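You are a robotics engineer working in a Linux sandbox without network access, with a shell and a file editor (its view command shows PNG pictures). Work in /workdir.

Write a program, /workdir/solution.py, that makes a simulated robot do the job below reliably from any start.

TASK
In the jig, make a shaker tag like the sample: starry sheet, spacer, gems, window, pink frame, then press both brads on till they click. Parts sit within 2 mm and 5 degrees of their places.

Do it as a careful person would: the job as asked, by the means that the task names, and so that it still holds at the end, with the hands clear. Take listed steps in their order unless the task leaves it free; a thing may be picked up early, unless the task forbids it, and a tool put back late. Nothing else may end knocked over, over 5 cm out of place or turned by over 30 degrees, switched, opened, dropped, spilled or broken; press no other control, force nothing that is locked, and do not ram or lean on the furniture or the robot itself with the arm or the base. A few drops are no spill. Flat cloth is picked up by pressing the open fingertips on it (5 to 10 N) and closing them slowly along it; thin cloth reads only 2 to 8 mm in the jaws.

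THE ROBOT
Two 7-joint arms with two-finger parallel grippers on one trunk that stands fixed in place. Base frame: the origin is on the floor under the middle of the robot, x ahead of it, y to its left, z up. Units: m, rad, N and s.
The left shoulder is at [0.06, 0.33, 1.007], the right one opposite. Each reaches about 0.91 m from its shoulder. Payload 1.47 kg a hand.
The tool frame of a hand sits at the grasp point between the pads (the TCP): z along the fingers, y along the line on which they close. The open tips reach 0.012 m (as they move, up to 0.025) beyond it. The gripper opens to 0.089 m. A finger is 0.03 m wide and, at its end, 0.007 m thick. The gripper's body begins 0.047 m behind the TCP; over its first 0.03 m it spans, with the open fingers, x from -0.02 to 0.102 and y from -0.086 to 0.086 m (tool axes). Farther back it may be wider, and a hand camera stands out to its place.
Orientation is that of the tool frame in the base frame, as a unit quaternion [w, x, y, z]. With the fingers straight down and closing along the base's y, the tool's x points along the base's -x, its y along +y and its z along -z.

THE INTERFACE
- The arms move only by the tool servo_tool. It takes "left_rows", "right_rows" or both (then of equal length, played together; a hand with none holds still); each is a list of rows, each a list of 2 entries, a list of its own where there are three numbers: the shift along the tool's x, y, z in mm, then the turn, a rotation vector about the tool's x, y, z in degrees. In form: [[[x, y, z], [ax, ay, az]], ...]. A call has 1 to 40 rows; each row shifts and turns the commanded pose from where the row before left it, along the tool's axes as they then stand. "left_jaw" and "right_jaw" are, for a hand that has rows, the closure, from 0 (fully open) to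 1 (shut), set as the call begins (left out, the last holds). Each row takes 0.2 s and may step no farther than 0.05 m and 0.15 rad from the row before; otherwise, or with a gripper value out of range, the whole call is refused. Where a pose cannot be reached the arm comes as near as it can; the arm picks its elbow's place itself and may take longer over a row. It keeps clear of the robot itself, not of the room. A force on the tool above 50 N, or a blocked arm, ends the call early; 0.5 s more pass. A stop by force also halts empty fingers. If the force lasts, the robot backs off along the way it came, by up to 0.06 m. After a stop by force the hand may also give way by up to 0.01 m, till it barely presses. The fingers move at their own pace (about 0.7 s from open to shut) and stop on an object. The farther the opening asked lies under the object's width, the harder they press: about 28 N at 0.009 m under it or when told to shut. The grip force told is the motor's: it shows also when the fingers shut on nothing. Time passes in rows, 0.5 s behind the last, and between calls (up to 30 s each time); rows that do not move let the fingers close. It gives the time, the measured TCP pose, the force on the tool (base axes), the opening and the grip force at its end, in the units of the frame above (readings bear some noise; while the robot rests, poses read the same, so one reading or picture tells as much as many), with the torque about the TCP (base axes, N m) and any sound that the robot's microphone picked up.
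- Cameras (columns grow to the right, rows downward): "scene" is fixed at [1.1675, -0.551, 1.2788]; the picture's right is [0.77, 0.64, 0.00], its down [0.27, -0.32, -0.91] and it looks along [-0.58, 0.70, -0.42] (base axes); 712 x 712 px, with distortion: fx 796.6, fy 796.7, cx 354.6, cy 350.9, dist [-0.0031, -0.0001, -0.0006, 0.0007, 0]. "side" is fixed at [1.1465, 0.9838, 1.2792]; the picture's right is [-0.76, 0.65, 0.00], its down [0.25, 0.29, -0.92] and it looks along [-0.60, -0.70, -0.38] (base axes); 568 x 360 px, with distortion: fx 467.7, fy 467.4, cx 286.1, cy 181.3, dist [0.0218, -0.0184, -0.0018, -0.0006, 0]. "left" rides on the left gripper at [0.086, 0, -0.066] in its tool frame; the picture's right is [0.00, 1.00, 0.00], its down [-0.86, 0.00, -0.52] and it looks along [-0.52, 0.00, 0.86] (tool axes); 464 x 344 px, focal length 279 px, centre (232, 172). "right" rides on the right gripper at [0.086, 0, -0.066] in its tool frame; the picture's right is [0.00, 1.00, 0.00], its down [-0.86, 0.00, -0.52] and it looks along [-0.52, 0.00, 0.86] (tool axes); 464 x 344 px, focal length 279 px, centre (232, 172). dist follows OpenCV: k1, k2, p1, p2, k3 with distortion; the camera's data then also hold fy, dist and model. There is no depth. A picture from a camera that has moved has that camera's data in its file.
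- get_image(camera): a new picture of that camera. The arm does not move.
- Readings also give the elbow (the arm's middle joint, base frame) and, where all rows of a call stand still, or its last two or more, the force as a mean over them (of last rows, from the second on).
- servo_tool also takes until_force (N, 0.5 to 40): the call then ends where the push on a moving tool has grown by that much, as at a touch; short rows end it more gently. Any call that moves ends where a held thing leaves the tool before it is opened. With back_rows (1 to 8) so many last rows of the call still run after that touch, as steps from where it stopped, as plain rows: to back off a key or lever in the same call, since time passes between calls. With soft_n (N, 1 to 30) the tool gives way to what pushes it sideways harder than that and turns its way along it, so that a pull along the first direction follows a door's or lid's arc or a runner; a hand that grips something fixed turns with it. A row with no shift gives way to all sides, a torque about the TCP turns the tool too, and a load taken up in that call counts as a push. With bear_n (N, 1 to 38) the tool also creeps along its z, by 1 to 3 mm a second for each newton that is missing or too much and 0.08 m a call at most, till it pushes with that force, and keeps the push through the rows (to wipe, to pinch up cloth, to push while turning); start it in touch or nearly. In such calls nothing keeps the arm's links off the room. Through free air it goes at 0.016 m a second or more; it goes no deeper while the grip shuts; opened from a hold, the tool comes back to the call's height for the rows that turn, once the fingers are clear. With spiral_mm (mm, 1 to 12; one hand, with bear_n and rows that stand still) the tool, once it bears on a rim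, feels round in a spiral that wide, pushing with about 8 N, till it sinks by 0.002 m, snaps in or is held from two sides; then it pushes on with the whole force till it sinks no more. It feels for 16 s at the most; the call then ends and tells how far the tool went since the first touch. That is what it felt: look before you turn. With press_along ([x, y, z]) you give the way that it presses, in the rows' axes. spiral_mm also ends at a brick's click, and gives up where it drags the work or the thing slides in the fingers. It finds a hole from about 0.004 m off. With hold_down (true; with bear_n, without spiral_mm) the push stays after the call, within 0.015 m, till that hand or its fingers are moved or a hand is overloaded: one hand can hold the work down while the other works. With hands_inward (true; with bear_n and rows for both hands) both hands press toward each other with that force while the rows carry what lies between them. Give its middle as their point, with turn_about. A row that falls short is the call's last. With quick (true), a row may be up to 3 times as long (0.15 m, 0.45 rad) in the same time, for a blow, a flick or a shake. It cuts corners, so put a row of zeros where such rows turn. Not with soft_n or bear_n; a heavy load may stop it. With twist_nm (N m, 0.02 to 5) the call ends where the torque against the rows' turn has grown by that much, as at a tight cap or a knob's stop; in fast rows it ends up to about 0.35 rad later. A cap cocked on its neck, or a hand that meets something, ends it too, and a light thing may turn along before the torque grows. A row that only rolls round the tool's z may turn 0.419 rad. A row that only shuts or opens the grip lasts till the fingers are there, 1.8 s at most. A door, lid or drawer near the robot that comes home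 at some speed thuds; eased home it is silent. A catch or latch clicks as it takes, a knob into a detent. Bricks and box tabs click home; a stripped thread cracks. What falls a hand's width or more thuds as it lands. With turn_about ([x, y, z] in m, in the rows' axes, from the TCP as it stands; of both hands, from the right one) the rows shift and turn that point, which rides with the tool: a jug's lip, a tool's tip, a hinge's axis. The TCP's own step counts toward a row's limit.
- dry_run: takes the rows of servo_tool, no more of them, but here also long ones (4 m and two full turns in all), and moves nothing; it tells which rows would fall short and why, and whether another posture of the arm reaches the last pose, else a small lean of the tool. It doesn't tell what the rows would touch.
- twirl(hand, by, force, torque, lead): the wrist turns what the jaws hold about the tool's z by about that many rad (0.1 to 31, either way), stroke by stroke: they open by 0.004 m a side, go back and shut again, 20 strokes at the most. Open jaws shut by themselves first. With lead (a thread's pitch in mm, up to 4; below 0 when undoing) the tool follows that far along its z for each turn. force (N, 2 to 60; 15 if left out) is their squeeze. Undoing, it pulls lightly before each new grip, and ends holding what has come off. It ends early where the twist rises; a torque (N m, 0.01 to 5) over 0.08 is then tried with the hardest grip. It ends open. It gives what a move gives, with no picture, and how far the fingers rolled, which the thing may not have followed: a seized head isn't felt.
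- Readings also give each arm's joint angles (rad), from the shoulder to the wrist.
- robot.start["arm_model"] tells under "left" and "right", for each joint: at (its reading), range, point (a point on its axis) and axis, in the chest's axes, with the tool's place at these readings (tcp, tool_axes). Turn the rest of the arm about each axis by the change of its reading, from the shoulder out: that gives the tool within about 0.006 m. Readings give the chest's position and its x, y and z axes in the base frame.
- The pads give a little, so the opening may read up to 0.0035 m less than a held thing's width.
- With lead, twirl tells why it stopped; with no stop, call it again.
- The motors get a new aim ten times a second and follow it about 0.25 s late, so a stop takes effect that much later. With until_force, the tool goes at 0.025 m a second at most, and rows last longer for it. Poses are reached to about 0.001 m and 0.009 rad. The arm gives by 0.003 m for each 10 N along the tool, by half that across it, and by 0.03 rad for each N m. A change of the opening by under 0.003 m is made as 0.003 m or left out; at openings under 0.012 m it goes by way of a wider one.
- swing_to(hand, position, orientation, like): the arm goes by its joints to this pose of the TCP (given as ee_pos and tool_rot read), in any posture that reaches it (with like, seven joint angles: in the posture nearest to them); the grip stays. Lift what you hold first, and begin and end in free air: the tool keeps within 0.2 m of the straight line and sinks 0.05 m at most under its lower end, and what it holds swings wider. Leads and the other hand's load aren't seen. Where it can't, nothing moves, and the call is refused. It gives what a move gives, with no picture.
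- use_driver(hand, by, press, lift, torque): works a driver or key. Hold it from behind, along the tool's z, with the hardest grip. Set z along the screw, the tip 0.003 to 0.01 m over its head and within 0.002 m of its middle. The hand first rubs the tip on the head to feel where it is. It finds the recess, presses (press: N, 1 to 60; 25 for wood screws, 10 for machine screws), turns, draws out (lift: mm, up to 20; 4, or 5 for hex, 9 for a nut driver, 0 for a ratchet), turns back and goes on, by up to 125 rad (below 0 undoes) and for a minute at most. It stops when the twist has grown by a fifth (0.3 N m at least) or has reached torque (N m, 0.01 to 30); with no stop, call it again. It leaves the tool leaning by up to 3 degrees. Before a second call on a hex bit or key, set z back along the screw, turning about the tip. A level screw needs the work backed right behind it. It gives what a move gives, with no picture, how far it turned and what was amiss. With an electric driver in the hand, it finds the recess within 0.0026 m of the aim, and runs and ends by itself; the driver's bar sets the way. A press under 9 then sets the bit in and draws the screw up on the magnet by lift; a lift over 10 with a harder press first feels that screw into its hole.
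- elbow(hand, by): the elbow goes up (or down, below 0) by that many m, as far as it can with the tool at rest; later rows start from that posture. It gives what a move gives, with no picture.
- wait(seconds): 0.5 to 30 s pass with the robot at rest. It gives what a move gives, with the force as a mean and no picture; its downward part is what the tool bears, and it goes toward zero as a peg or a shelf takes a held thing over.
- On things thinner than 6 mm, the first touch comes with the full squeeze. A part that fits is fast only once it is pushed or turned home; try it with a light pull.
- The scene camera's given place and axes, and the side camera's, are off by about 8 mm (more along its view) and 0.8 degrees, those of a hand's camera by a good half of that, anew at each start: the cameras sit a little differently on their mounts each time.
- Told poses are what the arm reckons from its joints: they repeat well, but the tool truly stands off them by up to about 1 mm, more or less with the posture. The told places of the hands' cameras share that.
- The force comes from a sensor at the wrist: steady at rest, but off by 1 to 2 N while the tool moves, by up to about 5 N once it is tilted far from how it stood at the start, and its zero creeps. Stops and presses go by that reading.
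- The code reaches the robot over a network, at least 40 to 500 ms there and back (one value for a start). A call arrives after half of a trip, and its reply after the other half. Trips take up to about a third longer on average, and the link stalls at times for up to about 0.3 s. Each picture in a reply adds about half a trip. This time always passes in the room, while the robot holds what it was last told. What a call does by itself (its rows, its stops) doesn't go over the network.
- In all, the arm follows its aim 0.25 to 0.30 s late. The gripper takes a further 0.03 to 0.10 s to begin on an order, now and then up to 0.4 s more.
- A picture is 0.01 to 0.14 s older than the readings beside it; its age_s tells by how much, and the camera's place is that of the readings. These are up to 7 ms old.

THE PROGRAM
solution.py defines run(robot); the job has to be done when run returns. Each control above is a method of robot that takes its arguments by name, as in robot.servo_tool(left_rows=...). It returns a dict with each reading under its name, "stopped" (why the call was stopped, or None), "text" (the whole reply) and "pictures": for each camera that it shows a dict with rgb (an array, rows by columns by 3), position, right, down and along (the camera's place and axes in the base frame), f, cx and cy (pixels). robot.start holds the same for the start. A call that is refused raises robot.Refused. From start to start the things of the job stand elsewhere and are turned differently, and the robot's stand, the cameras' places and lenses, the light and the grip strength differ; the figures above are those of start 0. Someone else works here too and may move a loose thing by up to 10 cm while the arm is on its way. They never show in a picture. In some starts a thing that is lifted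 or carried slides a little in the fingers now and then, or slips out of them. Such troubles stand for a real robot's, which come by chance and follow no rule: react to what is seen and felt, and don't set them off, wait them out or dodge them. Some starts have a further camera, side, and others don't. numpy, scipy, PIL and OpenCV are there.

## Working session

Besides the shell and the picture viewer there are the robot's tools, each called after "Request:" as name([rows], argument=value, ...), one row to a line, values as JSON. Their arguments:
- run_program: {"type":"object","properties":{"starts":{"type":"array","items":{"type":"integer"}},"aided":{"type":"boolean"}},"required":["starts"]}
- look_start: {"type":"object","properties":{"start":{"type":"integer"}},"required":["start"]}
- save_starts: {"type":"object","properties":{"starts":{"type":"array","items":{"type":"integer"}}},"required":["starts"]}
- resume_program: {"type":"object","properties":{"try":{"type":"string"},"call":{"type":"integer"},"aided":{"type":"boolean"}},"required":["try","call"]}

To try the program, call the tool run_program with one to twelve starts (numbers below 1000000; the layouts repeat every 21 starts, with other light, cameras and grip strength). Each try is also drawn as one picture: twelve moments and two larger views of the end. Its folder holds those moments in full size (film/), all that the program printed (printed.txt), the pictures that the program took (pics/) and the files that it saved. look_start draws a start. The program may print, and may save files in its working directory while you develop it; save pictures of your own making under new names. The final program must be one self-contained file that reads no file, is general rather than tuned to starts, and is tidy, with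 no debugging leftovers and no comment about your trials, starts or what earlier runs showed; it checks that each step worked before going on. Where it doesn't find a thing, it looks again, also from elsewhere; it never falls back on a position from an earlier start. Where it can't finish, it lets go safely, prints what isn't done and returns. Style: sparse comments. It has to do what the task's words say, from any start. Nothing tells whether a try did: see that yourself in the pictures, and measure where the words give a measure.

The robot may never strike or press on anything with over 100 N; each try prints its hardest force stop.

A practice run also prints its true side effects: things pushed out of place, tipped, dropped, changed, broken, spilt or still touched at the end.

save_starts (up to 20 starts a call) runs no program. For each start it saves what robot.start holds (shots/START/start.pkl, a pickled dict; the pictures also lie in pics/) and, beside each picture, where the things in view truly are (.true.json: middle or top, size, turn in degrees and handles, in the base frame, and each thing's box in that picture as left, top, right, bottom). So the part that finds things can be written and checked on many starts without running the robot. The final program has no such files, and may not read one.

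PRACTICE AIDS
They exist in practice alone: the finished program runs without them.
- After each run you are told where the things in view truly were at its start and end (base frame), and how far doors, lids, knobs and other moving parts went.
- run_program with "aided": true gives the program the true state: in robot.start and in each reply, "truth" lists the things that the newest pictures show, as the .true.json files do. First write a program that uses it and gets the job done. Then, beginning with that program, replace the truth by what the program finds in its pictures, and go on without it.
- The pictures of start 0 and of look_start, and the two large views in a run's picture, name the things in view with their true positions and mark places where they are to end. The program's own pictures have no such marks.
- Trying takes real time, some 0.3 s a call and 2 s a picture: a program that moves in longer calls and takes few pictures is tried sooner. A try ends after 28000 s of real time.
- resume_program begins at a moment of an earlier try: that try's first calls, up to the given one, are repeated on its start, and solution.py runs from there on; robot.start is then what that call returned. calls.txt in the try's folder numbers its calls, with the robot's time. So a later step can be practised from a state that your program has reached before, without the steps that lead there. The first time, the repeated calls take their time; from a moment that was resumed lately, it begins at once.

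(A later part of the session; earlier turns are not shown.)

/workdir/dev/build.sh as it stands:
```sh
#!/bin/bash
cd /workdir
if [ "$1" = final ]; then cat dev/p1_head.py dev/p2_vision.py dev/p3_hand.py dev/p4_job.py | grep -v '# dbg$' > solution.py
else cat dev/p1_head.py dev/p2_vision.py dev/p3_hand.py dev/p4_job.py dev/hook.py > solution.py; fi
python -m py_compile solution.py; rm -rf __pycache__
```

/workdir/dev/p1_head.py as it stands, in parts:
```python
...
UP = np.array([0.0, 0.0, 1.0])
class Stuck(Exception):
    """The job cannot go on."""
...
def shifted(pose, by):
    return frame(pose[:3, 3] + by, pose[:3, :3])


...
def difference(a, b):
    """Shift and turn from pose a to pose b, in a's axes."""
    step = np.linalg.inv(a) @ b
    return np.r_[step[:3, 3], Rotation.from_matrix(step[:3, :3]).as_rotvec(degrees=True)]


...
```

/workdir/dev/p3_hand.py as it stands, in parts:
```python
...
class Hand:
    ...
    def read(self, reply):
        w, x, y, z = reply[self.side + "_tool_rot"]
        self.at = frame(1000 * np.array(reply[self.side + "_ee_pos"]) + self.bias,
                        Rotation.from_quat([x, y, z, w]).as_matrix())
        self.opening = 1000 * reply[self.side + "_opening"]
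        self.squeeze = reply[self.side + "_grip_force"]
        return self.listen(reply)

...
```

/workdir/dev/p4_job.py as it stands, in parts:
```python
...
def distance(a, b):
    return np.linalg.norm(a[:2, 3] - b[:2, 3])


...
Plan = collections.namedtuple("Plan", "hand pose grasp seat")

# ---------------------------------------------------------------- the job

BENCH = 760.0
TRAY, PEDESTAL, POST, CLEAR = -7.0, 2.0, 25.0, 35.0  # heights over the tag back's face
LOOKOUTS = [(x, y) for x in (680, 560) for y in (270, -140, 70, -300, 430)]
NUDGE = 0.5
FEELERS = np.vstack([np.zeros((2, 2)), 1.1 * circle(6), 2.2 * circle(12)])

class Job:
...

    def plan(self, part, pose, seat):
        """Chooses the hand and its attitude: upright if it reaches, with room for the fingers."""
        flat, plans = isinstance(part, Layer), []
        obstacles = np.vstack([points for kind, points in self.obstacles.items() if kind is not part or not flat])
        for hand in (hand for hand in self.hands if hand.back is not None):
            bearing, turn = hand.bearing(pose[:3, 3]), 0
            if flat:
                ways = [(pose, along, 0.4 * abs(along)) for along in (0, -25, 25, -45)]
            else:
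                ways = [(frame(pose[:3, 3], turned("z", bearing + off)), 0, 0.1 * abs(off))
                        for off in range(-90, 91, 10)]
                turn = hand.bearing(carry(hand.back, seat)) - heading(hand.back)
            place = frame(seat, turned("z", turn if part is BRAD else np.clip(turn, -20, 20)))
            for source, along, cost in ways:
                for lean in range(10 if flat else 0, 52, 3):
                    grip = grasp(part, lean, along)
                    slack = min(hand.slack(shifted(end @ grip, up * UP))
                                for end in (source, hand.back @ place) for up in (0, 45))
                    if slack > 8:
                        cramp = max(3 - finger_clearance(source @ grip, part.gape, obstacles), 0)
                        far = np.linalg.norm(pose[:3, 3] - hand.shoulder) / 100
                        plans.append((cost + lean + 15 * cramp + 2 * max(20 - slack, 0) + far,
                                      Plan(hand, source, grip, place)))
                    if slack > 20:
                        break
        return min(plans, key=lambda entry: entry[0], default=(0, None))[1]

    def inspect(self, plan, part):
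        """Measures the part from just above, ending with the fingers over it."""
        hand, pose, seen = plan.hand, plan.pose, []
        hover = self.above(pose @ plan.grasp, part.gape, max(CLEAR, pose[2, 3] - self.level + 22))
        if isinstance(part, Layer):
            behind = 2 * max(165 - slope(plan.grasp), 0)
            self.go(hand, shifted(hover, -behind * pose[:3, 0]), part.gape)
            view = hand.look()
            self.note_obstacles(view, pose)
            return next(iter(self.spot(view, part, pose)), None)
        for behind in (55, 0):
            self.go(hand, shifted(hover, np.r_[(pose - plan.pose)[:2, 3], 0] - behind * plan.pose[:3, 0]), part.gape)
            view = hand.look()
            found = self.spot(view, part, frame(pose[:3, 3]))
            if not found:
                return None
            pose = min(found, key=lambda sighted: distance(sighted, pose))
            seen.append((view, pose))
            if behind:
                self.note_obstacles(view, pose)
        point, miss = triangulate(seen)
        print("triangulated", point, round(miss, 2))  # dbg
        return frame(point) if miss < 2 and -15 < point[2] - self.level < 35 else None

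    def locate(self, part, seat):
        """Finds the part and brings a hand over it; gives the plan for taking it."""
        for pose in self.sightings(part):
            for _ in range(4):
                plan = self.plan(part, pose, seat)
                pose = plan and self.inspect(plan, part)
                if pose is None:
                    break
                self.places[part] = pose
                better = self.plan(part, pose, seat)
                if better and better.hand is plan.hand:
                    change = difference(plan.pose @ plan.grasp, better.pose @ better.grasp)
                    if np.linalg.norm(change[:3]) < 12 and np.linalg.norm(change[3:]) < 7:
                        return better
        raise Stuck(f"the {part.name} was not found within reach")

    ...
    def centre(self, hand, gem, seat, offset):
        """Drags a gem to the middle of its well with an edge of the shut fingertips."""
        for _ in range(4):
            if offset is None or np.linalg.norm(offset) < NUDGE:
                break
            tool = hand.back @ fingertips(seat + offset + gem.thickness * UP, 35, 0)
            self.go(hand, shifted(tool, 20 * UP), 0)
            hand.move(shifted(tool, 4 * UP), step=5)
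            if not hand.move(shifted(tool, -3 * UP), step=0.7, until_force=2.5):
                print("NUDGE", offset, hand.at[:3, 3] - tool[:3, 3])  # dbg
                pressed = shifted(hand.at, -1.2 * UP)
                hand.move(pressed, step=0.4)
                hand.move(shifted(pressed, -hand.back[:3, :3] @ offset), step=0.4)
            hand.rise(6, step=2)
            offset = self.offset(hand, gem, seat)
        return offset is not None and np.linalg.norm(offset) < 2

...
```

```bash
cd /workdir/dev && cat > ed.py <<'E'
class Ed:
    def __init__(s,f): s.f=f; s.s=open(f).read()
    def rep(s,a,b):
        assert s.s.count(a)==1,(s.s.count(a),a)
        s.s=s.s.replace(a,b)
    def between(s,a,b,new):
        assert s.s.count(a)==1,(s.s.count(a),a)
        i=s.s.index(a); j=s.s.index(b,i)
        s.s=s.s[:i]+new+s.s[j:]
    def __enter__(s): return s
    def __exit__(s,t,*a):
        if t is None: open(s.f,'w').write(s.s)
E
python - <<'E'
from ed import Ed
with Ed('p4_job.py') as e:
    e.rep('NUDGE = 0.5\n','')
    e.rep('np.linalg.norm(offset) < NUDGE','np.linalg.norm(offset) < 1.6')
    e.rep('-1.2 * UP)','-1.5 * UP)')
    e.rep('shifted(pressed, -hand.back[:3, :3] @ offset), step=0.4)','shifted(pressed, hand.back[:3, :3] @ ((0.6, 0, 0) - offset)), step=0.4)')
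    e.rep('def plan(self, part, pose, seat):','def plan(self, part, pose, seat, former=None):')
    e.rep('''                        plans.append((cost + lean + 15 * cramp + 2 * max(20 - slack, 0) + far,
                                      Plan(hand, source, grip, place)))
''','''                        plan = Plan(hand, source, grip, place)
                        change = 10 * (former is not None and not alike(plan, former))
                        plans.append((cost + lean + 15 * cramp + 2 * max(20 - slack, 0) + far + change, plan))
''')
    e.rep('''

# ---------------------------------------------------------------- the job''','''

def alike(a, b):
    """Whether two plans bring the same hand to about the same pose."""
    change = difference(a.pose @ a.grasp, b.pose @ b.grasp)
    return a.hand is b.hand and np.linalg.norm(change[:3]) < 12 and np.linalg.norm(change[3:]) < 7


# ---------------------------------------------------------------- the job''')
    e.between('''            for _ in range(4):
                plan = self.plan(part, pose, seat)''','''        raise Stuck(f"the {part.name} was not found within''','''            plan = self.plan(part, pose, seat)
            for _ in range(4):
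                pose = plan and self.inspect(plan, part)
                if pose is None:
                    break
                self.places[part] = pose
                former, plan = plan, self.plan(part, pose, seat, plan)
                if plan and alike(plan, former):
                    return plan
''')
    e.rep('''            pose = min(found, key=lambda sighted: distance(sighted, pose))
''','''            pose = min(found, key=lambda sighted: distance(sighted, pose))
            if distance(pose, plan.pose) > 12:
                return pose
''')
E
./build.sh
```

```text
(no output)
```

Request:
run_program(starts=[21,22,23,24,25,26,27,28,29,30,31,32])

```text
start 21: the program ran to its end; ended at 643 s after 378 calls; force stops 0; side effects: none; picture: runs/021_start21/film.png
truly, at the start (base frame, m): starry sheet middle [0.683, -0.118, 0.773], turned -70.0 degrees; thick spacer middle [0.646, 0.428, 0.778], turned -67.0 degrees; clear window middle [0.653, -0.033, 0.773], turned -70.0 degrees; front frame middle [0.681, 0.345, 0.773], turned -67.0 degrees; red gem middle [0.659, 0.256, 0.768], turned -67.0 degrees; gold gem middle [0.76, 0.299, 0.768], turned -67.0 degrees; green gem middle [0.709, 0.278, 0.768], turned -67.0 degrees; brass brad middle [0.68, -0.197, 0.769], turned -70.0 degrees; brass brad middle [0.736, -0.176, 0.769], turned -70.0 degrees; brad tray middle [0.678, -0.104, 0.765], turned -70.0 degrees; tag back middle [0.701, 0.12, 0.78], turned -90.0 degrees; tag jig middle [0.695, 0.12, 0.764], turned -90.0 degrees; gem tray middle [0.675, 0.359, 0.765], turned -67.0 degrees
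truly, at the end (base frame, m): starry sheet middle [0.69, 0.119, 0.771], turned -90.0 degrees; thick spacer middle [0.689, 0.119, 0.778], turned -90.0 degrees; clear window middle [0.689, 0.12, 0.785], turned -90.0 degrees; front frame middle [0.689, 0.12, 0.787], turned -90.0 degrees; red gem middle [0.722, 0.119, 0.777], turned -80.0 degrees; gold gem middle [0.689, 0.118, 0.777], turned -82.0 degrees; green gem middle [0.656, 0.119, 0.777], turned -82.0 degrees; brass brad middle [0.75, 0.12, 0.795], turned -46.0 degrees; brass brad middle [0.628, 0.12, 0.795], turned -46.0 degrees; gem tray middle [0.675, 0.359, 0.765], turned -67.0 degrees; paper sheet middle [0.881, 0.655, 0.761], its own corners [[0.86, 0.782, 0.759], [0.757, 0.688, 0.759], [0.902, 0.528, 0.762], [1.005, 0.622, 0.762]], 100% lying open; paper sheet middle [0.884, 0.66, 0.761], its own corners [[0.86, 0.786, 0.759], [0.759, 0.69, 0.759], [0.907, 0.533, 0.762], [1.009, 0.629, 0.762]], 100% lying open
truly, parts that move: press cover plate turns from 0 (shut) to 108 (open) degrees: 0 at the start, 0 to 0 on the way, 0 at the end; press bed slides from 0 (shut) to 250 (open) mm: 0 at the start, 0 to 0 on the way, 0 at the end; cover of the winter card turns from 0 (shut) to 170 (open) degrees: -0 at the start, -0 to -0 on the way, -0 at the end
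Done: the tag is assembled and both brads clicked.

start 22: the program ran to its end; ended at 483 s after 390 calls; force stops 0; side effects: none; picture: runs/021_start22/film.png
truly, at the start (base frame, m): starry sheet middle [0.61, -0.192, 0.773], turned -86.0 degrees; thick spacer middle [0.641, 0.343, 0.778], turned -90.0 degrees; clear window middle [0.605, -0.102, 0.773], turned -86.0 degrees; front frame middle [0.641, 0.253, 0.773], turned -90.0 degrees; red gem middle [0.585, 0.18, 0.768], turned -90.0 degrees; gold gem middle [0.695, 0.179, 0.768], turned -90.0 degrees; green gem middle [0.64, 0.18, 0.768], turned -90.0 degrees; brass brad middle [0.585, -0.266, 0.769], turned -86.0 degrees; brass brad middle [0.645, -0.262, 0.769], turned -86.0 degrees; brad tray middle [0.609, -0.177, 0.765], turned -86.0 degrees; tag back middle [0.651, 0.07, 0.78], turned -90.0 degrees; tag jig middle [0.645, 0.07, 0.764], turned -90.0 degrees; gem tray middle [0.641, 0.268, 0.765], turned -90.0 degrees
truly, at the end (base frame, m): starry sheet middle [0.639, 0.07, 0.771], turned -90.0 degrees; thick spacer middle [0.639, 0.07, 0.778], turned -90.0 degrees; clear window middle [0.639, 0.07, 0.785], turned -90.0 degrees; front frame middle [0.639, 0.07, 0.787], turned -90.0 degrees; red gem middle [0.673, 0.07, 0.777], turned -96.0 degrees; gold gem middle [0.639, 0.069, 0.777], turned -100.0 degrees; green gem middle [0.605, 0.07, 0.777], turned -99.0 degrees; brass brad middle [0.7, 0.07, 0.795], turned -62.0 degrees; brass brad middle [0.578, 0.07, 0.795], turned -61.0 degrees; gem tray middle [0.641, 0.268, 0.765], turned -90.0 degrees; paper sheet middle [0.831, 0.605, 0.761], its own corners [[0.81, 0.732, 0.759], [0.707, 0.638, 0.759], [0.852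, 0.478, 0.762], [0.955, 0.572, 0.762]], 100% lying open; paper sheet middle [0.834, 0.61, 0.761], its own corners [[0.81, 0.736, 0.759], [0.709, 0.64, 0.759], [0.857, 0.483, 0.762], [0.959, 0.579, 0.762]], 100% lying open; brad tray middle [0.609, -0.177, 0.765], turned -86.0 degrees
truly, parts that move: cover of the winter card turns from 0 (shut) to 170 (open) degrees: -0 at the start, -0 to -0 on the way, -0 at the end; press cover plate turns from 0 (shut) to 108 (open) degrees: 0 at the start, 0 to 0 on the way, 0 at the end; press bed slides from 0 (shut) to 250 (open) mm: 0 at the start, 0 to 0 on the way, 0 at the end
Done: the tag is assembled and both brads clicked.

start 23: the program ran to its end; ended at 469 s after 359 calls; force stops 0; side effects: none; picture: runs/021_start23/film.png
truly, at the start (base frame, m): starry sheet middle [0.718, -0.06, 0.773], turned -80.0 degrees; thick spacer middle [0.693, 0.461, 0.778], turned -97.0 degrees; clear window middle [0.702, 0.028, 0.773], turned -80.0 degrees; front frame middle [0.683, 0.371, 0.773], turned -97.0 degrees; red gem middle [0.62, 0.305, 0.768], turned -97.0 degrees; gold gem middle [0.729, 0.292, 0.768], turned -97.0 degrees; green gem middle [0.674, 0.299, 0.768], turned -97.0 degrees; brass brad middle [0.702, -0.138, 0.769], turned -80.0 degrees; brass brad middle [0.761, -0.127, 0.769], turned -80.0 degrees
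truly, at the end (base frame, m): starry sheet middle [0.739, 0.17, 0.771], turned -90.0 degrees; thick spacer middle [0.739, 0.17, 0.778], turned -90.0 degrees; clear window middle [0.739, 0.17, 0.785], turned -90.0 degrees; front frame middle [0.739, 0.17, 0.787], turned -90.0 degrees; red gem middle [0.774, 0.17, 0.777], turned -111.0 degrees; gold gem middle [0.74, 0.17, 0.777], turned -111.0 degrees; green gem middle [0.705, 0.17, 0.777], turned -109.0 degrees; brass brad middle [0.678, 0.17, 0.795], turned -59.0 degrees; brass brad middle [0.8, 0.17, 0.795], turned -60.0 degrees; gem tray middle [0.685, 0.386, 0.765], turned -96.0 degrees
truly, parts that move: cover of the winter card turns from 0 (shut) to 170 (open) degrees: -0 at the start, -0 to -0 on the way, -0 at the end; press cover plate turns from 0 (shut) to 108 (open) degrees: 0 at the start, 0 to 0 on the way, 0 at the end; press bed slides from 0 (shut) to 250 (open) mm: 0 at the start, 0 to 0 on the way, 0 at the end; press crank turns from 0 (shut) to 1800 (open) degrees: 0 at the start, 0 to 0 on the way, 0 at the end
Done: the tag is assembled and both brads clicked.

start 24: the program ran to its end; ended at 531 s after 379 calls; force stops 0; side effects: none; picture: runs/021_start24/film.png
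truly, at the start (base frame, m): starry sheet middle [0.653, -0.184, 0.773], turned -79.0 degrees; thick spacer middle [0.618, 0.376, 0.778], turned -73.0 degrees; clear window middle [0.636, -0.096, 0.773], turned -79.0 degrees; front frame middle [0.644, 0.29, 0.773], turned -73.0 degrees; red gem middle [0.613, 0.204, 0.768], turned -73.0 degrees; gold gem middle [0.718, 0.236, 0.768], turned -73.0 degrees; green gem middle [0.666, 0.22, 0.768], turned -73.0 degrees; brass brad middle [0.638, -0.261, 0.769], turned -79.0 degrees; brass brad middle [0.697, -0.25, 0.769], turned -79.0 degrees
truly, at the end (base frame, m): starry sheet middle [0.689, 0.071, 0.771], turned -90.0 degrees; thick spacer middle [0.689, 0.071, 0.778], turned -90.0 degrees; clear window middle [0.689, 0.07, 0.785], turned -90.0 degrees; front frame middle [0.689, 0.07, 0.787], turned -90.0 degrees; red gem middle [0.724, 0.071, 0.777], turned -82.0 degrees; gold gem middle [0.689, 0.07, 0.777], turned -84.0 degrees; green gem middle [0.655, 0.071, 0.777], turned -83.0 degrees; brass brad middle [0.75, 0.07, 0.795], turned -46.0 degrees; brass brad middle [0.628, 0.07, 0.795], turned -51.0 degrees; gem tray middle [0.64, 0.304, 0.765], turned -73.0 degrees; paper sheet middle [0.881, 0.605, 0.761], its own corners [[0.86, 0.732, 0.759], [0.757, 0.638, 0.759], [0.902, 0.478, 0.762], [1.005, 0.572, 0.762]], 100% lying open; paper sheet middle [0.884, 0.61, 0.761], its own corners [[0.86, 0.736, 0.759], [0.759, 0.64, 0.759], [0.907, 0.483, 0.762], [1.009, 0.579, 0.762]], 100% lying open; brad tray middle [0.65, -0.169, 0.765], turned -79.0 degrees
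truly, parts that move: cover of the winter card turns from 0 (shut) to 170 (open) degrees: -0 at the start, -0 to -0 on the way, -0 at the end; press cover plate turns from 0 (shut) to 108 (open) degrees: 0 at the start, 0 to 0 on the way, 0 at the end; press bed slides from 0 (shut) to 250 (open) mm: 0 at the start, 0 to 0 on the way, 0 at the end; floating hinge of the press cover slides from 0 (shut) to 1 (open) mm: -0.3 at the start, -0.3 to -0.3 on the way, -0.3 at the end
Done: the tag is assembled and both brads clicked.

start 25: the program ran to its end; ended at 537 s after 379 calls; force stops 0; side effects: none; picture: runs/021_start25/film.png
truly, at the start (base frame, m): starry sheet middle [0.648, -0.171, 0.773], turned -73.0 degrees; thick spacer middle [0.7, 0.39, 0.778], turned -92.0 degrees; clear window middle [0.622, -0.085, 0.773], turned -73.0 degrees; front frame middle [0.697, 0.3, 0.773], turned -92.0 degrees; red gem middle [0.64, 0.229, 0.768], turned -92.0 degrees; gold gem middle [0.75, 0.225, 0.768], turned -92.0 degrees; green gem middle [0.695, 0.227, 0.768], turned -92.0 degrees; brass brad middle [0.64, -0.249, 0.769], turned -73.0 degrees; brass brad middle [0.697, -0.232, 0.769], turned -73.0 degrees; brad tray middle [0.643, -0.156, 0.765], turned -73.0 degrees
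truly, at the end (base frame, m): starry sheet middle [0.689, 0.07, 0.771], turned -90.0 degrees; thick spacer middle [0.689, 0.07, 0.778], turned -90.0 degrees; clear window middle [0.689, 0.07, 0.785], turned -90.0 degrees; front frame middle [0.689, 0.07, 0.787], turned -90.0 degrees; red gem middle [0.724, 0.07, 0.777], turned -101.0 degrees; gold gem middle [0.688, 0.07, 0.777], turned -102.0 degrees; green gem middle [0.656, 0.069, 0.777], turned -101.0 degrees; brass brad middle [0.628, 0.07, 0.795], turned -46.0 degrees; brass brad middle [0.75, 0.07, 0.795], turned -52.0 degrees; gem tray middle [0.698, 0.315, 0.765], turned -92.0 degrees; paper sheet middle [0.881, 0.605, 0.761], its own corners [[0.86, 0.732, 0.759], [0.757, 0.638, 0.759], [0.902, 0.478, 0.762], [1.005, 0.572, 0.762]], 100% lying open; paper sheet middle [0.884, 0.61, 0.761], its own corners [[0.86, 0.736, 0.759], [0.759, 0.64, 0.759], [0.907, 0.483, 0.762], [1.009, 0.579, 0.762]], 100% lying open; brad tray middle [0.644, -0.156, 0.765], turned -73.0 degrees
truly, parts that move: cover of the winter card turns from 0 (shut) to 170 (open) degrees: -0 at the start, -0 to -0 on the way, -0 at the end; press cover plate turns from 0 (shut) to 108 (open) degrees: 0 at the start, 0 to 0 on the way, 0 at the end; press bed slides from 0 (shut) to 250 (open) mm: 0 at the start, 0 to 0 on the way, 0 at the end
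Done: the tag is assembled and both brads clicked.

start 26: the program ran to its end; ended at 478 s after 366 calls; force stops 0; side effects: none; picture: runs/021_start26/film.png
truly, at the start (base frame, m): starry sheet middle [0.718, -0.107, 0.773], turned -74.0 degrees; thick spacer middle [0.722, 0.485, 0.778], turned -109.0 degrees; clear window middle [0.693, -0.02, 0.773], turned -74.0 degrees; front frame middle [0.693, 0.399, 0.773], turned -109.0 degrees; red gem middle [0.617, 0.348, 0.768], turned -109.0 degrees; gold gem middle [0.721, 0.313, 0.768], turned -109.0 degrees; green gem middle [0.669, 0.33, 0.768], turned -109.0 degrees; brass brad middle [0.71, -0.185, 0.769], turned -74.0 degrees; brass brad middle [0.767, -0.169, 0.769], turned -74.0 degrees; brad tray middle [0.714, -0.092, 0.765], turned -74.0 degrees; tag back middle [0.701, 0.17, 0.78], turned -90.0 degrees; tag jig middle [0.695, 0.17, 0.764], turned -90.0 degrees
truly, at the end (base frame, m): starry sheet middle [0.69, 0.17, 0.771], turned -90.0 degrees; thick spacer middle [0.689, 0.171, 0.778], turned -90.0 degrees; clear window middle [0.689, 0.171, 0.785], turned -90.0 degrees; front frame middle [0.689, 0.171, 0.787], turned -90.0 degrees; red gem middle [0.724, 0.171, 0.777], turned -126.0 degrees; gold gem middle [0.689, 0.172, 0.777], turned -121.0 degrees; green gem middle [0.655, 0.171, 0.777], turned -125.0 degrees; brass brad middle [0.628, 0.17, 0.795], turned -36.0 degrees; brass brad middle [0.75, 0.17, 0.795], turned -47.0 degrees; gem tray middle [0.698, 0.413, 0.765], turned -109.0 degrees; tag back middle [0.7, 0.17, 0.78], turned -90.0 degrees; tag jig middle [0.695, 0.17, 0.764], turned -90.0 degrees
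truly, parts that move: press cover plate turns from 0 (shut) to 108 (open) degrees: 0 at the start, 0 to 0 on the way, 0 at the end; press bed slides from 0 (shut) to 250 (open) mm: 0 at the start, 0 to 0 on the way, 0 at the end; cover of the winter card turns from 0 (shut) to 170 (open) degrees: -0 at the start, -0 to -0 on the way, -0 at the end
Done: the tag is assembled and both brads clicked.

start 27: the program ran to its end; ended at 645 s after 422 calls; force stops 0; side effects: none; picture: runs/021_start27/film.png
truly, at the start (base frame, m): starry sheet middle [0.617, -0.265, 0.773], turned -77.0 degrees; thick spacer middle [0.587, 0.256, 0.778], turned -80.0 degrees; clear window middle [0.596, -0.177, 0.773], turned -77.0 degrees; front frame middle [0.603, 0.167, 0.773], turned -80.0 degrees; red gem middle [0.562, 0.086, 0.768], turned -80.0 degrees; gold gem middle [0.67, 0.106, 0.768], turned -80.0 degrees; green gem middle [0.616, 0.096, 0.768], turned -80.0 degrees; brass brad middle [0.604, -0.343, 0.769], turned -77.0 degrees; brass brad middle [0.663, -0.329, 0.769], turned -77.0 degrees; brad tray middle [0.613, -0.25, 0.765], turned -77.0 degrees; gem tray middle [0.6, 0.182, 0.765], turned -80.0 degrees; tag back middle [0.651, -0.03, 0.78], turned -90.0 degrees; tag jig middle [0.645, -0.03, 0.764], turned -90.0 degrees
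truly, at the end (base frame, m): starry sheet middle [0.639, -0.03, 0.771], turned -90.0 degrees; thick spacer middle [0.639, -0.03, 0.778], turned -90.0 degrees; clear window middle [0.639, -0.031, 0.785], turned -90.0 degrees; front frame middle [0.639, -0.031, 0.787], turned -90.0 degrees; red gem middle [0.672, -0.032, 0.777], turned -97.0 degrees; gold gem middle [0.639, -0.032, 0.777], turned -83.0 degrees; green gem middle [0.605, -0.031, 0.777], turned -79.0 degrees; brass brad middle [0.578, -0.03, 0.795], turned -45.0 degrees; brass brad middle [0.7, -0.031, 0.795], turned -49.0 degrees; brad tray middle [0.613, -0.25, 0.765], turned -77.0 degrees; paper sheet middle [0.831, 0.505, 0.761], its own corners [[0.81, 0.632, 0.759], [0.707, 0.538, 0.759], [0.852, 0.378, 0.762], [0.955, 0.472, 0.762]], 100% lying open; paper sheet middle [0.834, 0.51, 0.761], its own corners [[0.81, 0.636, 0.759], [0.709, 0.54, 0.759], [0.857, 0.383, 0.762], [0.959, 0.479, 0.762]], 100% lying open; gem tray middle [0.601, 0.182, 0.765], turned -80.0 degrees
truly, parts that move: cover of the winter card turns from 0 (shut) to 170 (open) degrees: -0 at the start, -0 to -0 on the way, -0 at the end; press cover plate turns from 0 (shut) to 108 (open) degrees: 0 at the start, 0 to 0 on the way, 0 at the end; press bed slides from 0 (shut) to 250 (open) mm: 0 at the start, 0 to 0 on the way, 0 at the end
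Done: the tag is assembled and both brads clicked.

start 28: the program ran to its end; ended at 488 s after 382 calls; force stops 0; side effects: none; picture: runs/021_start28/film.png
truly, at the start (base frame, m): starry sheet middle [0.695, -0.175, 0.773], turned -83.0 degrees; thick spacer middle [0.671, 0.368, 0.778], turned -71.0 degrees; clear window middle [0.683, -0.086, 0.773], turned -83.0 degrees; front frame middle [0.7, 0.283, 0.773], turned -71.0 degrees; red gem middle [0.671, 0.196, 0.768], turned -71.0 degrees; gold gem middle [0.775, 0.231, 0.768], turned -71.0 degrees; green gem middle [0.723, 0.214, 0.768], turned -71.0 degrees; brass brad middle [0.674, -0.252, 0.769], turned -83.0 degrees; brass brad middle [0.734, -0.244, 0.769], turned -83.0 degrees; brad tray middle [0.693, -0.16, 0.765], turned -83.0 degrees
truly, at the end (base frame, m): starry sheet middle [0.74, 0.07, 0.771], turned -90.0 degrees; thick spacer middle [0.739, 0.07, 0.778], turned -90.0 degrees; clear window middle [0.74, 0.07, 0.785], turned -90.0 degrees; front frame middle [0.74, 0.07, 0.787], turned -90.0 degrees; red gem middle [0.774, 0.071, 0.777], turned -82.0 degrees; gold gem middle [0.739, 0.07, 0.777], turned -83.0 degrees; green gem middle [0.706, 0.071, 0.777], turned -83.0 degrees; brass brad middle [0.8, 0.07, 0.795], turned -57.0 degrees; brass brad middle [0.678, 0.07, 0.795], turned -57.0 degrees; gem tray middle [0.696, 0.297, 0.765], turned -71.0 degrees
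truly, parts that move: cover of the winter card turns from 0 (shut) to 170 (open) degrees: -0 at the start, -0 to -0 on the way, -0 at the end; press cover plate turns from 0 (shut) to 108 (open) degrees: 0 at the start, 0 to 0 on the way, 0 at the end; press bed slides from 0 (shut) to 250 (open) mm: 0 at the start, 0 to 0 on the way, 0 at the end
Done: the tag is assembled and both brads clicked.

start 29: the program ran to its end; ended at 574 s after 369 calls; force stops 0; side effects: none; picture: runs/021_start29/film.png
truly, at the start (base frame, m): starry sheet middle [0.703, -0.3, 0.773], turned -110.0 degrees; thick spacer middle [0.723, 0.249, 0.778], turned -97.0 degrees; clear window middle [0.733, -0.215, 0.773], turned -110.0 degrees; front frame middle [0.712, 0.159, 0.773], turned -97.0 degrees; red gem middle [0.649, 0.093, 0.768], turned -97.0 degrees; gold gem middle [0.758, 0.08, 0.768], turned -97.0 degrees; green gem middle [0.704, 0.087, 0.768], turned -97.0 degrees; brass brad middle [0.65, -0.359, 0.769], turned -110.0 degrees; brass brad middle [0.706, -0.379, 0.769], turned -110.0 degrees; brad tray middle [0.708, -0.286, 0.765], turned -110.0 degrees
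truly, at the end (base frame, m): starry sheet middle [0.739, -0.031, 0.771], turned -90.0 degrees; thick spacer middle [0.739, -0.031, 0.778], turned -90.0 degrees; clear window middle [0.739, -0.03, 0.785], turned -90.0 degrees; front frame middle [0.739, -0.03, 0.787], turned -90.0 degrees; red gem middle [0.773, -0.03, 0.777], turned -115.0 degrees; gold gem middle [0.739, -0.031, 0.777], turned -100.0 degrees; green gem middle [0.706, -0.03, 0.777], turned -100.0 degrees; brass brad middle [0.678, -0.031, 0.795], turned -81.0 degrees; brass brad middle [0.8, -0.031, 0.795], turned -84.0 degrees; brad tray middle [0.708, -0.286, 0.765], turned -109.0 degrees; gem tray middle [0.714, 0.174, 0.765], turned -97.0 degrees
truly, parts that move: cover of the winter card turns from 0 (shut) to 170 (open) degrees: -0 at the start, -0 to -0 on the way, -0 at the end; press cover plate turns from 0 (shut) to 108 (open) degrees: 0 at the start, 0 to 0 on the way, 0 at the end; press bed slides from 0 (shut) to 250 (open) mm: 0 at the start, 0 to 0 on the way, 0 at the end; floating hinge of the press cover slides from 0 (shut) to 1 (open) mm: -0.3 at the start, -0.3 to -0.3 on the way, -0.3 at the end
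Done: the tag is assembled and both brads clicked.

start 30: the program ran to its end; ended at 487 s after 385 calls; force stops 0; side effects: none; picture: runs/021_start30/film.png
truly, at the start (base frame, m): starry sheet middle [0.657, -0.132, 0.773], turned -106.0 degrees; thick spacer middle [0.621, 0.444, 0.778], turned -79.0 degrees; clear window middle [0.682, -0.045, 0.773], turned -106.0 degrees; front frame middle [0.638, 0.356, 0.773], turned -79.0 degrees; red gem middle [0.598, 0.274, 0.768], turned -79.0 degrees; gold gem middle [0.706, 0.294, 0.768], turned -79.0 degrees; green gem middle [0.652, 0.284, 0.768], turned -79.0 degrees; brass brad middle [0.608, -0.194, 0.769], turned -106.0 degrees; brass brad middle [0.666, -0.21, 0.769], turned -106.0 degrees; brad tray middle [0.661, -0.117, 0.765], turned -106.0 degrees; tag back middle [0.701, 0.12, 0.78], turned -90.0 degrees; tag jig middle [0.695, 0.12, 0.764], turned -90.0 degrees; gem tray middle [0.635, 0.37, 0.765], turned -79.0 degrees
truly, at the end (base frame, m): starry sheet middle [0.689, 0.12, 0.771], turned -90.0 degrees; thick spacer middle [0.689, 0.12, 0.778], turned -90.0 degrees; clear window middle [0.689, 0.12, 0.785], turned -90.0 degrees; front frame middle [0.689, 0.12, 0.787], turned -90.0 degrees; red gem middle [0.722, 0.119, 0.777], turned -92.0 degrees; gold gem middle [0.689, 0.12, 0.777], turned -99.0 degrees; green gem middle [0.655, 0.12, 0.777], turned -96.0 degrees; brass brad middle [0.75, 0.12, 0.795], turned -80.0 degrees; brass brad middle [0.628, 0.12, 0.795], turned -79.0 degrees; gem tray middle [0.635, 0.37, 0.765], turned -79.0 degrees; paper sheet middle [0.881, 0.655, 0.761], its own corners [[0.86, 0.782, 0.759], [0.757, 0.688, 0.759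], [0.902, 0.528, 0.762], [1.005, 0.622, 0.762]], 100% lying open; paper sheet middle [0.884, 0.66, 0.761], its own corners [[0.86, 0.786, 0.759], [0.759, 0.69, 0.759], [0.907, 0.533, 0.762], [1.009, 0.629, 0.762]], 100% lying open
truly, parts that move: press cover plate turns from 0 (shut) to 108 (open) degrees: 0 at the start, 0 to 0 on the way, 0 at the end; press bed slides from 0 (shut) to 250 (open) mm: 0 at the start, 0 to 0 on the way, 0 at the end; cover of the winter card turns from 0 (shut) to 170 (open) degrees: -0 at the start, -0 to -0 on the way, -0 at the end
Done: the tag is assembled and both brads clicked.

start 31: the program ran to its end; ended at 561 s after 447 calls; force stops 0; side effects: none; picture: runs/021_start31/film.png
truly, at the start (base frame, m): starry sheet middle [0.707, -0.196, 0.773], turned -91.0 degrees; thick spacer middle [0.687, 0.398, 0.778], turned -106.0 degrees; clear window middle [0.708, -0.106, 0.773], turned -91.0 degrees; front frame middle [0.662, 0.311, 0.773], turned -106.0 degrees; red gem middle [0.589, 0.256, 0.768], turned -106.0 degrees; gold gem middle [0.695, 0.226, 0.768], turned -106.0 degrees; green gem middle [0.642, 0.241, 0.768], turned -106.0 degrees; brass brad middle [0.676, -0.269, 0.769], turned -91.0 degrees; brass brad middle [0.736, -0.269, 0.769], turned -91.0 degrees; gem tray middle [0.667, 0.326, 0.765], turned -106.0 degrees; tag back middle [0.701, 0.07, 0.78], turned -90.0 degrees; tag jig middle [0.695, 0.07, 0.764], turned -90.0 degrees; brad tray middle [0.707, -0.181, 0.765], turned -91.0 degrees
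truly, at the end (base frame, m): starry sheet middle [0.689, 0.07, 0.771], turned -90.0 degrees; thick spacer middle [0.69, 0.07, 0.778], turned -90.0 degrees; clear window middle [0.69, 0.071, 0.785], turned -90.0 degrees; front frame middle [0.689, 0.07, 0.787], turned -90.0 degrees; red gem middle [0.724, 0.071, 0.777], turned -119.0 degrees; gold gem middle [0.69, 0.071, 0.777], turned -118.0 degrees; green gem middle [0.655, 0.07, 0.777], turned -119.0 degrees; brass brad middle [0.75, 0.07, 0.795], turned -66.0 degrees; brass brad middle [0.628, 0.07, 0.795], turned -65.0 degrees; gem tray middle [0.667, 0.325, 0.765], turned -106.0 degrees; paper sheet middle [0.881, 0.605, 0.761], its own corners [[0.86, 0.732, 0.759], [0.757, 0.638, 0.759], [0.902, 0.478, 0.762], [1.005, 0.572, 0.762]], 100% lying open; paper sheet middle [0.884, 0.61, 0.761], its own corners [[0.86, 0.736, 0.759], [0.759, 0.64, 0.759], [0.907, 0.483, 0.762], [1.009, 0.579, 0.762]], 100% lying open; brad tray middle [0.708, -0.181, 0.765], turned -91.0 degrees
truly, parts that move: cover of the winter card turns from 0 (shut) to 170 (open) degrees: -0 at the start, -0 to -0 on the way, -0 at the end; press cover plate turns from 0 (shut) to 108 (open) degrees: 0 at the start, 0 to 0 on the way, 0 at the end; press bed slides from 0 (shut) to 250 (open) mm: 0 at the start, 0 to 0 on the way, 0 at the end
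Done: the tag is assembled and both brads clicked.

start 32: the program ran to its end; ended at 520 s after 383 calls; force stops 0; side effects: none; picture: runs/021_start32/film.png
truly, at the start (base frame, m): starry sheet middle [0.667, -0.198, 0.773], turned -121.0 degrees; thick spacer middle [0.632, 0.372, 0.778], turned -77.0 degrees; clear window middle [0.714, -0.122, 0.773], turned -121.0 degrees; front frame middle [0.653, 0.284, 0.773], turned -77.0 degrees; red gem middle [0.616, 0.201, 0.768], turned -77.0 degrees; gold gem middle [0.723, 0.226, 0.768], turned -77.0 degrees; green gem middle [0.669, 0.213, 0.768], turned -77.0 degrees; brass brad middle [0.603, -0.245, 0.769], turned -121.0 degrees; brass brad middle [0.654, -0.276, 0.769], turned -121.0 degrees; tag back middle [0.701, 0.07, 0.78], turned -90.0 degrees; tag jig middle [0.695, 0.07, 0.764], turned -90.0 degrees; gem tray middle [0.649, 0.299, 0.765], turned -77.0 degrees; brad tray middle [0.674, -0.186, 0.765], turned -121.0 degrees
truly, at the end (base frame, m): starry sheet middle [0.689, 0.071, 0.771], turned -90.0 degrees; thick spacer middle [0.689, 0.071, 0.778], turned -90.0 degrees; clear window middle [0.689, 0.07, 0.785], turned -90.0 degrees; front frame middle [0.689, 0.07, 0.787], turned -90.0 degrees; red gem middle [0.724, 0.071, 0.777], turned -83.0 degrees; gold gem middle [0.69, 0.07, 0.777], turned -84.0 degrees; green gem middle [0.657, 0.07, 0.777], turned -83.0 degrees; brass brad middle [0.629, 0.07, 0.795], turned -96.0 degrees; brass brad middle [0.751, 0.07, 0.795], turned -95.0 degrees; gem tray middle [0.65, 0.299, 0.765], turned -77.0 degrees; paper sheet middle [0.881, 0.605, 0.761], its own corners [[0.86, 0.732, 0.759], [0.757, 0.638, 0.759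], [0.902, 0.478, 0.762], [1.005, 0.572, 0.762]], 100% lying open; brad tray middle [0.674, -0.186, 0.765], turned -121.0 degrees; paper sheet middle [0.884, 0.61, 0.761], its own corners [[0.86, 0.736, 0.759], [0.759, 0.64, 0.759], [0.907, 0.483, 0.762], [1.009, 0.579, 0.762]], 100% lying open
truly, parts that move: cover of the winter card turns from 0 (shut) to 170 (open) degrees: -0 at the start, -0 to -0 on the way, -0 at the end; press cover plate turns from 0 (shut) to 108 (open) degrees: 0 at the start, 0 to 0 on the way, 0 at the end; press bed slides from 0 (shut) to 250 (open) mm: 0 at the start, 0 to 0 on the way, 0 at the end
Done: the tag is assembled and both brads clicked.
```

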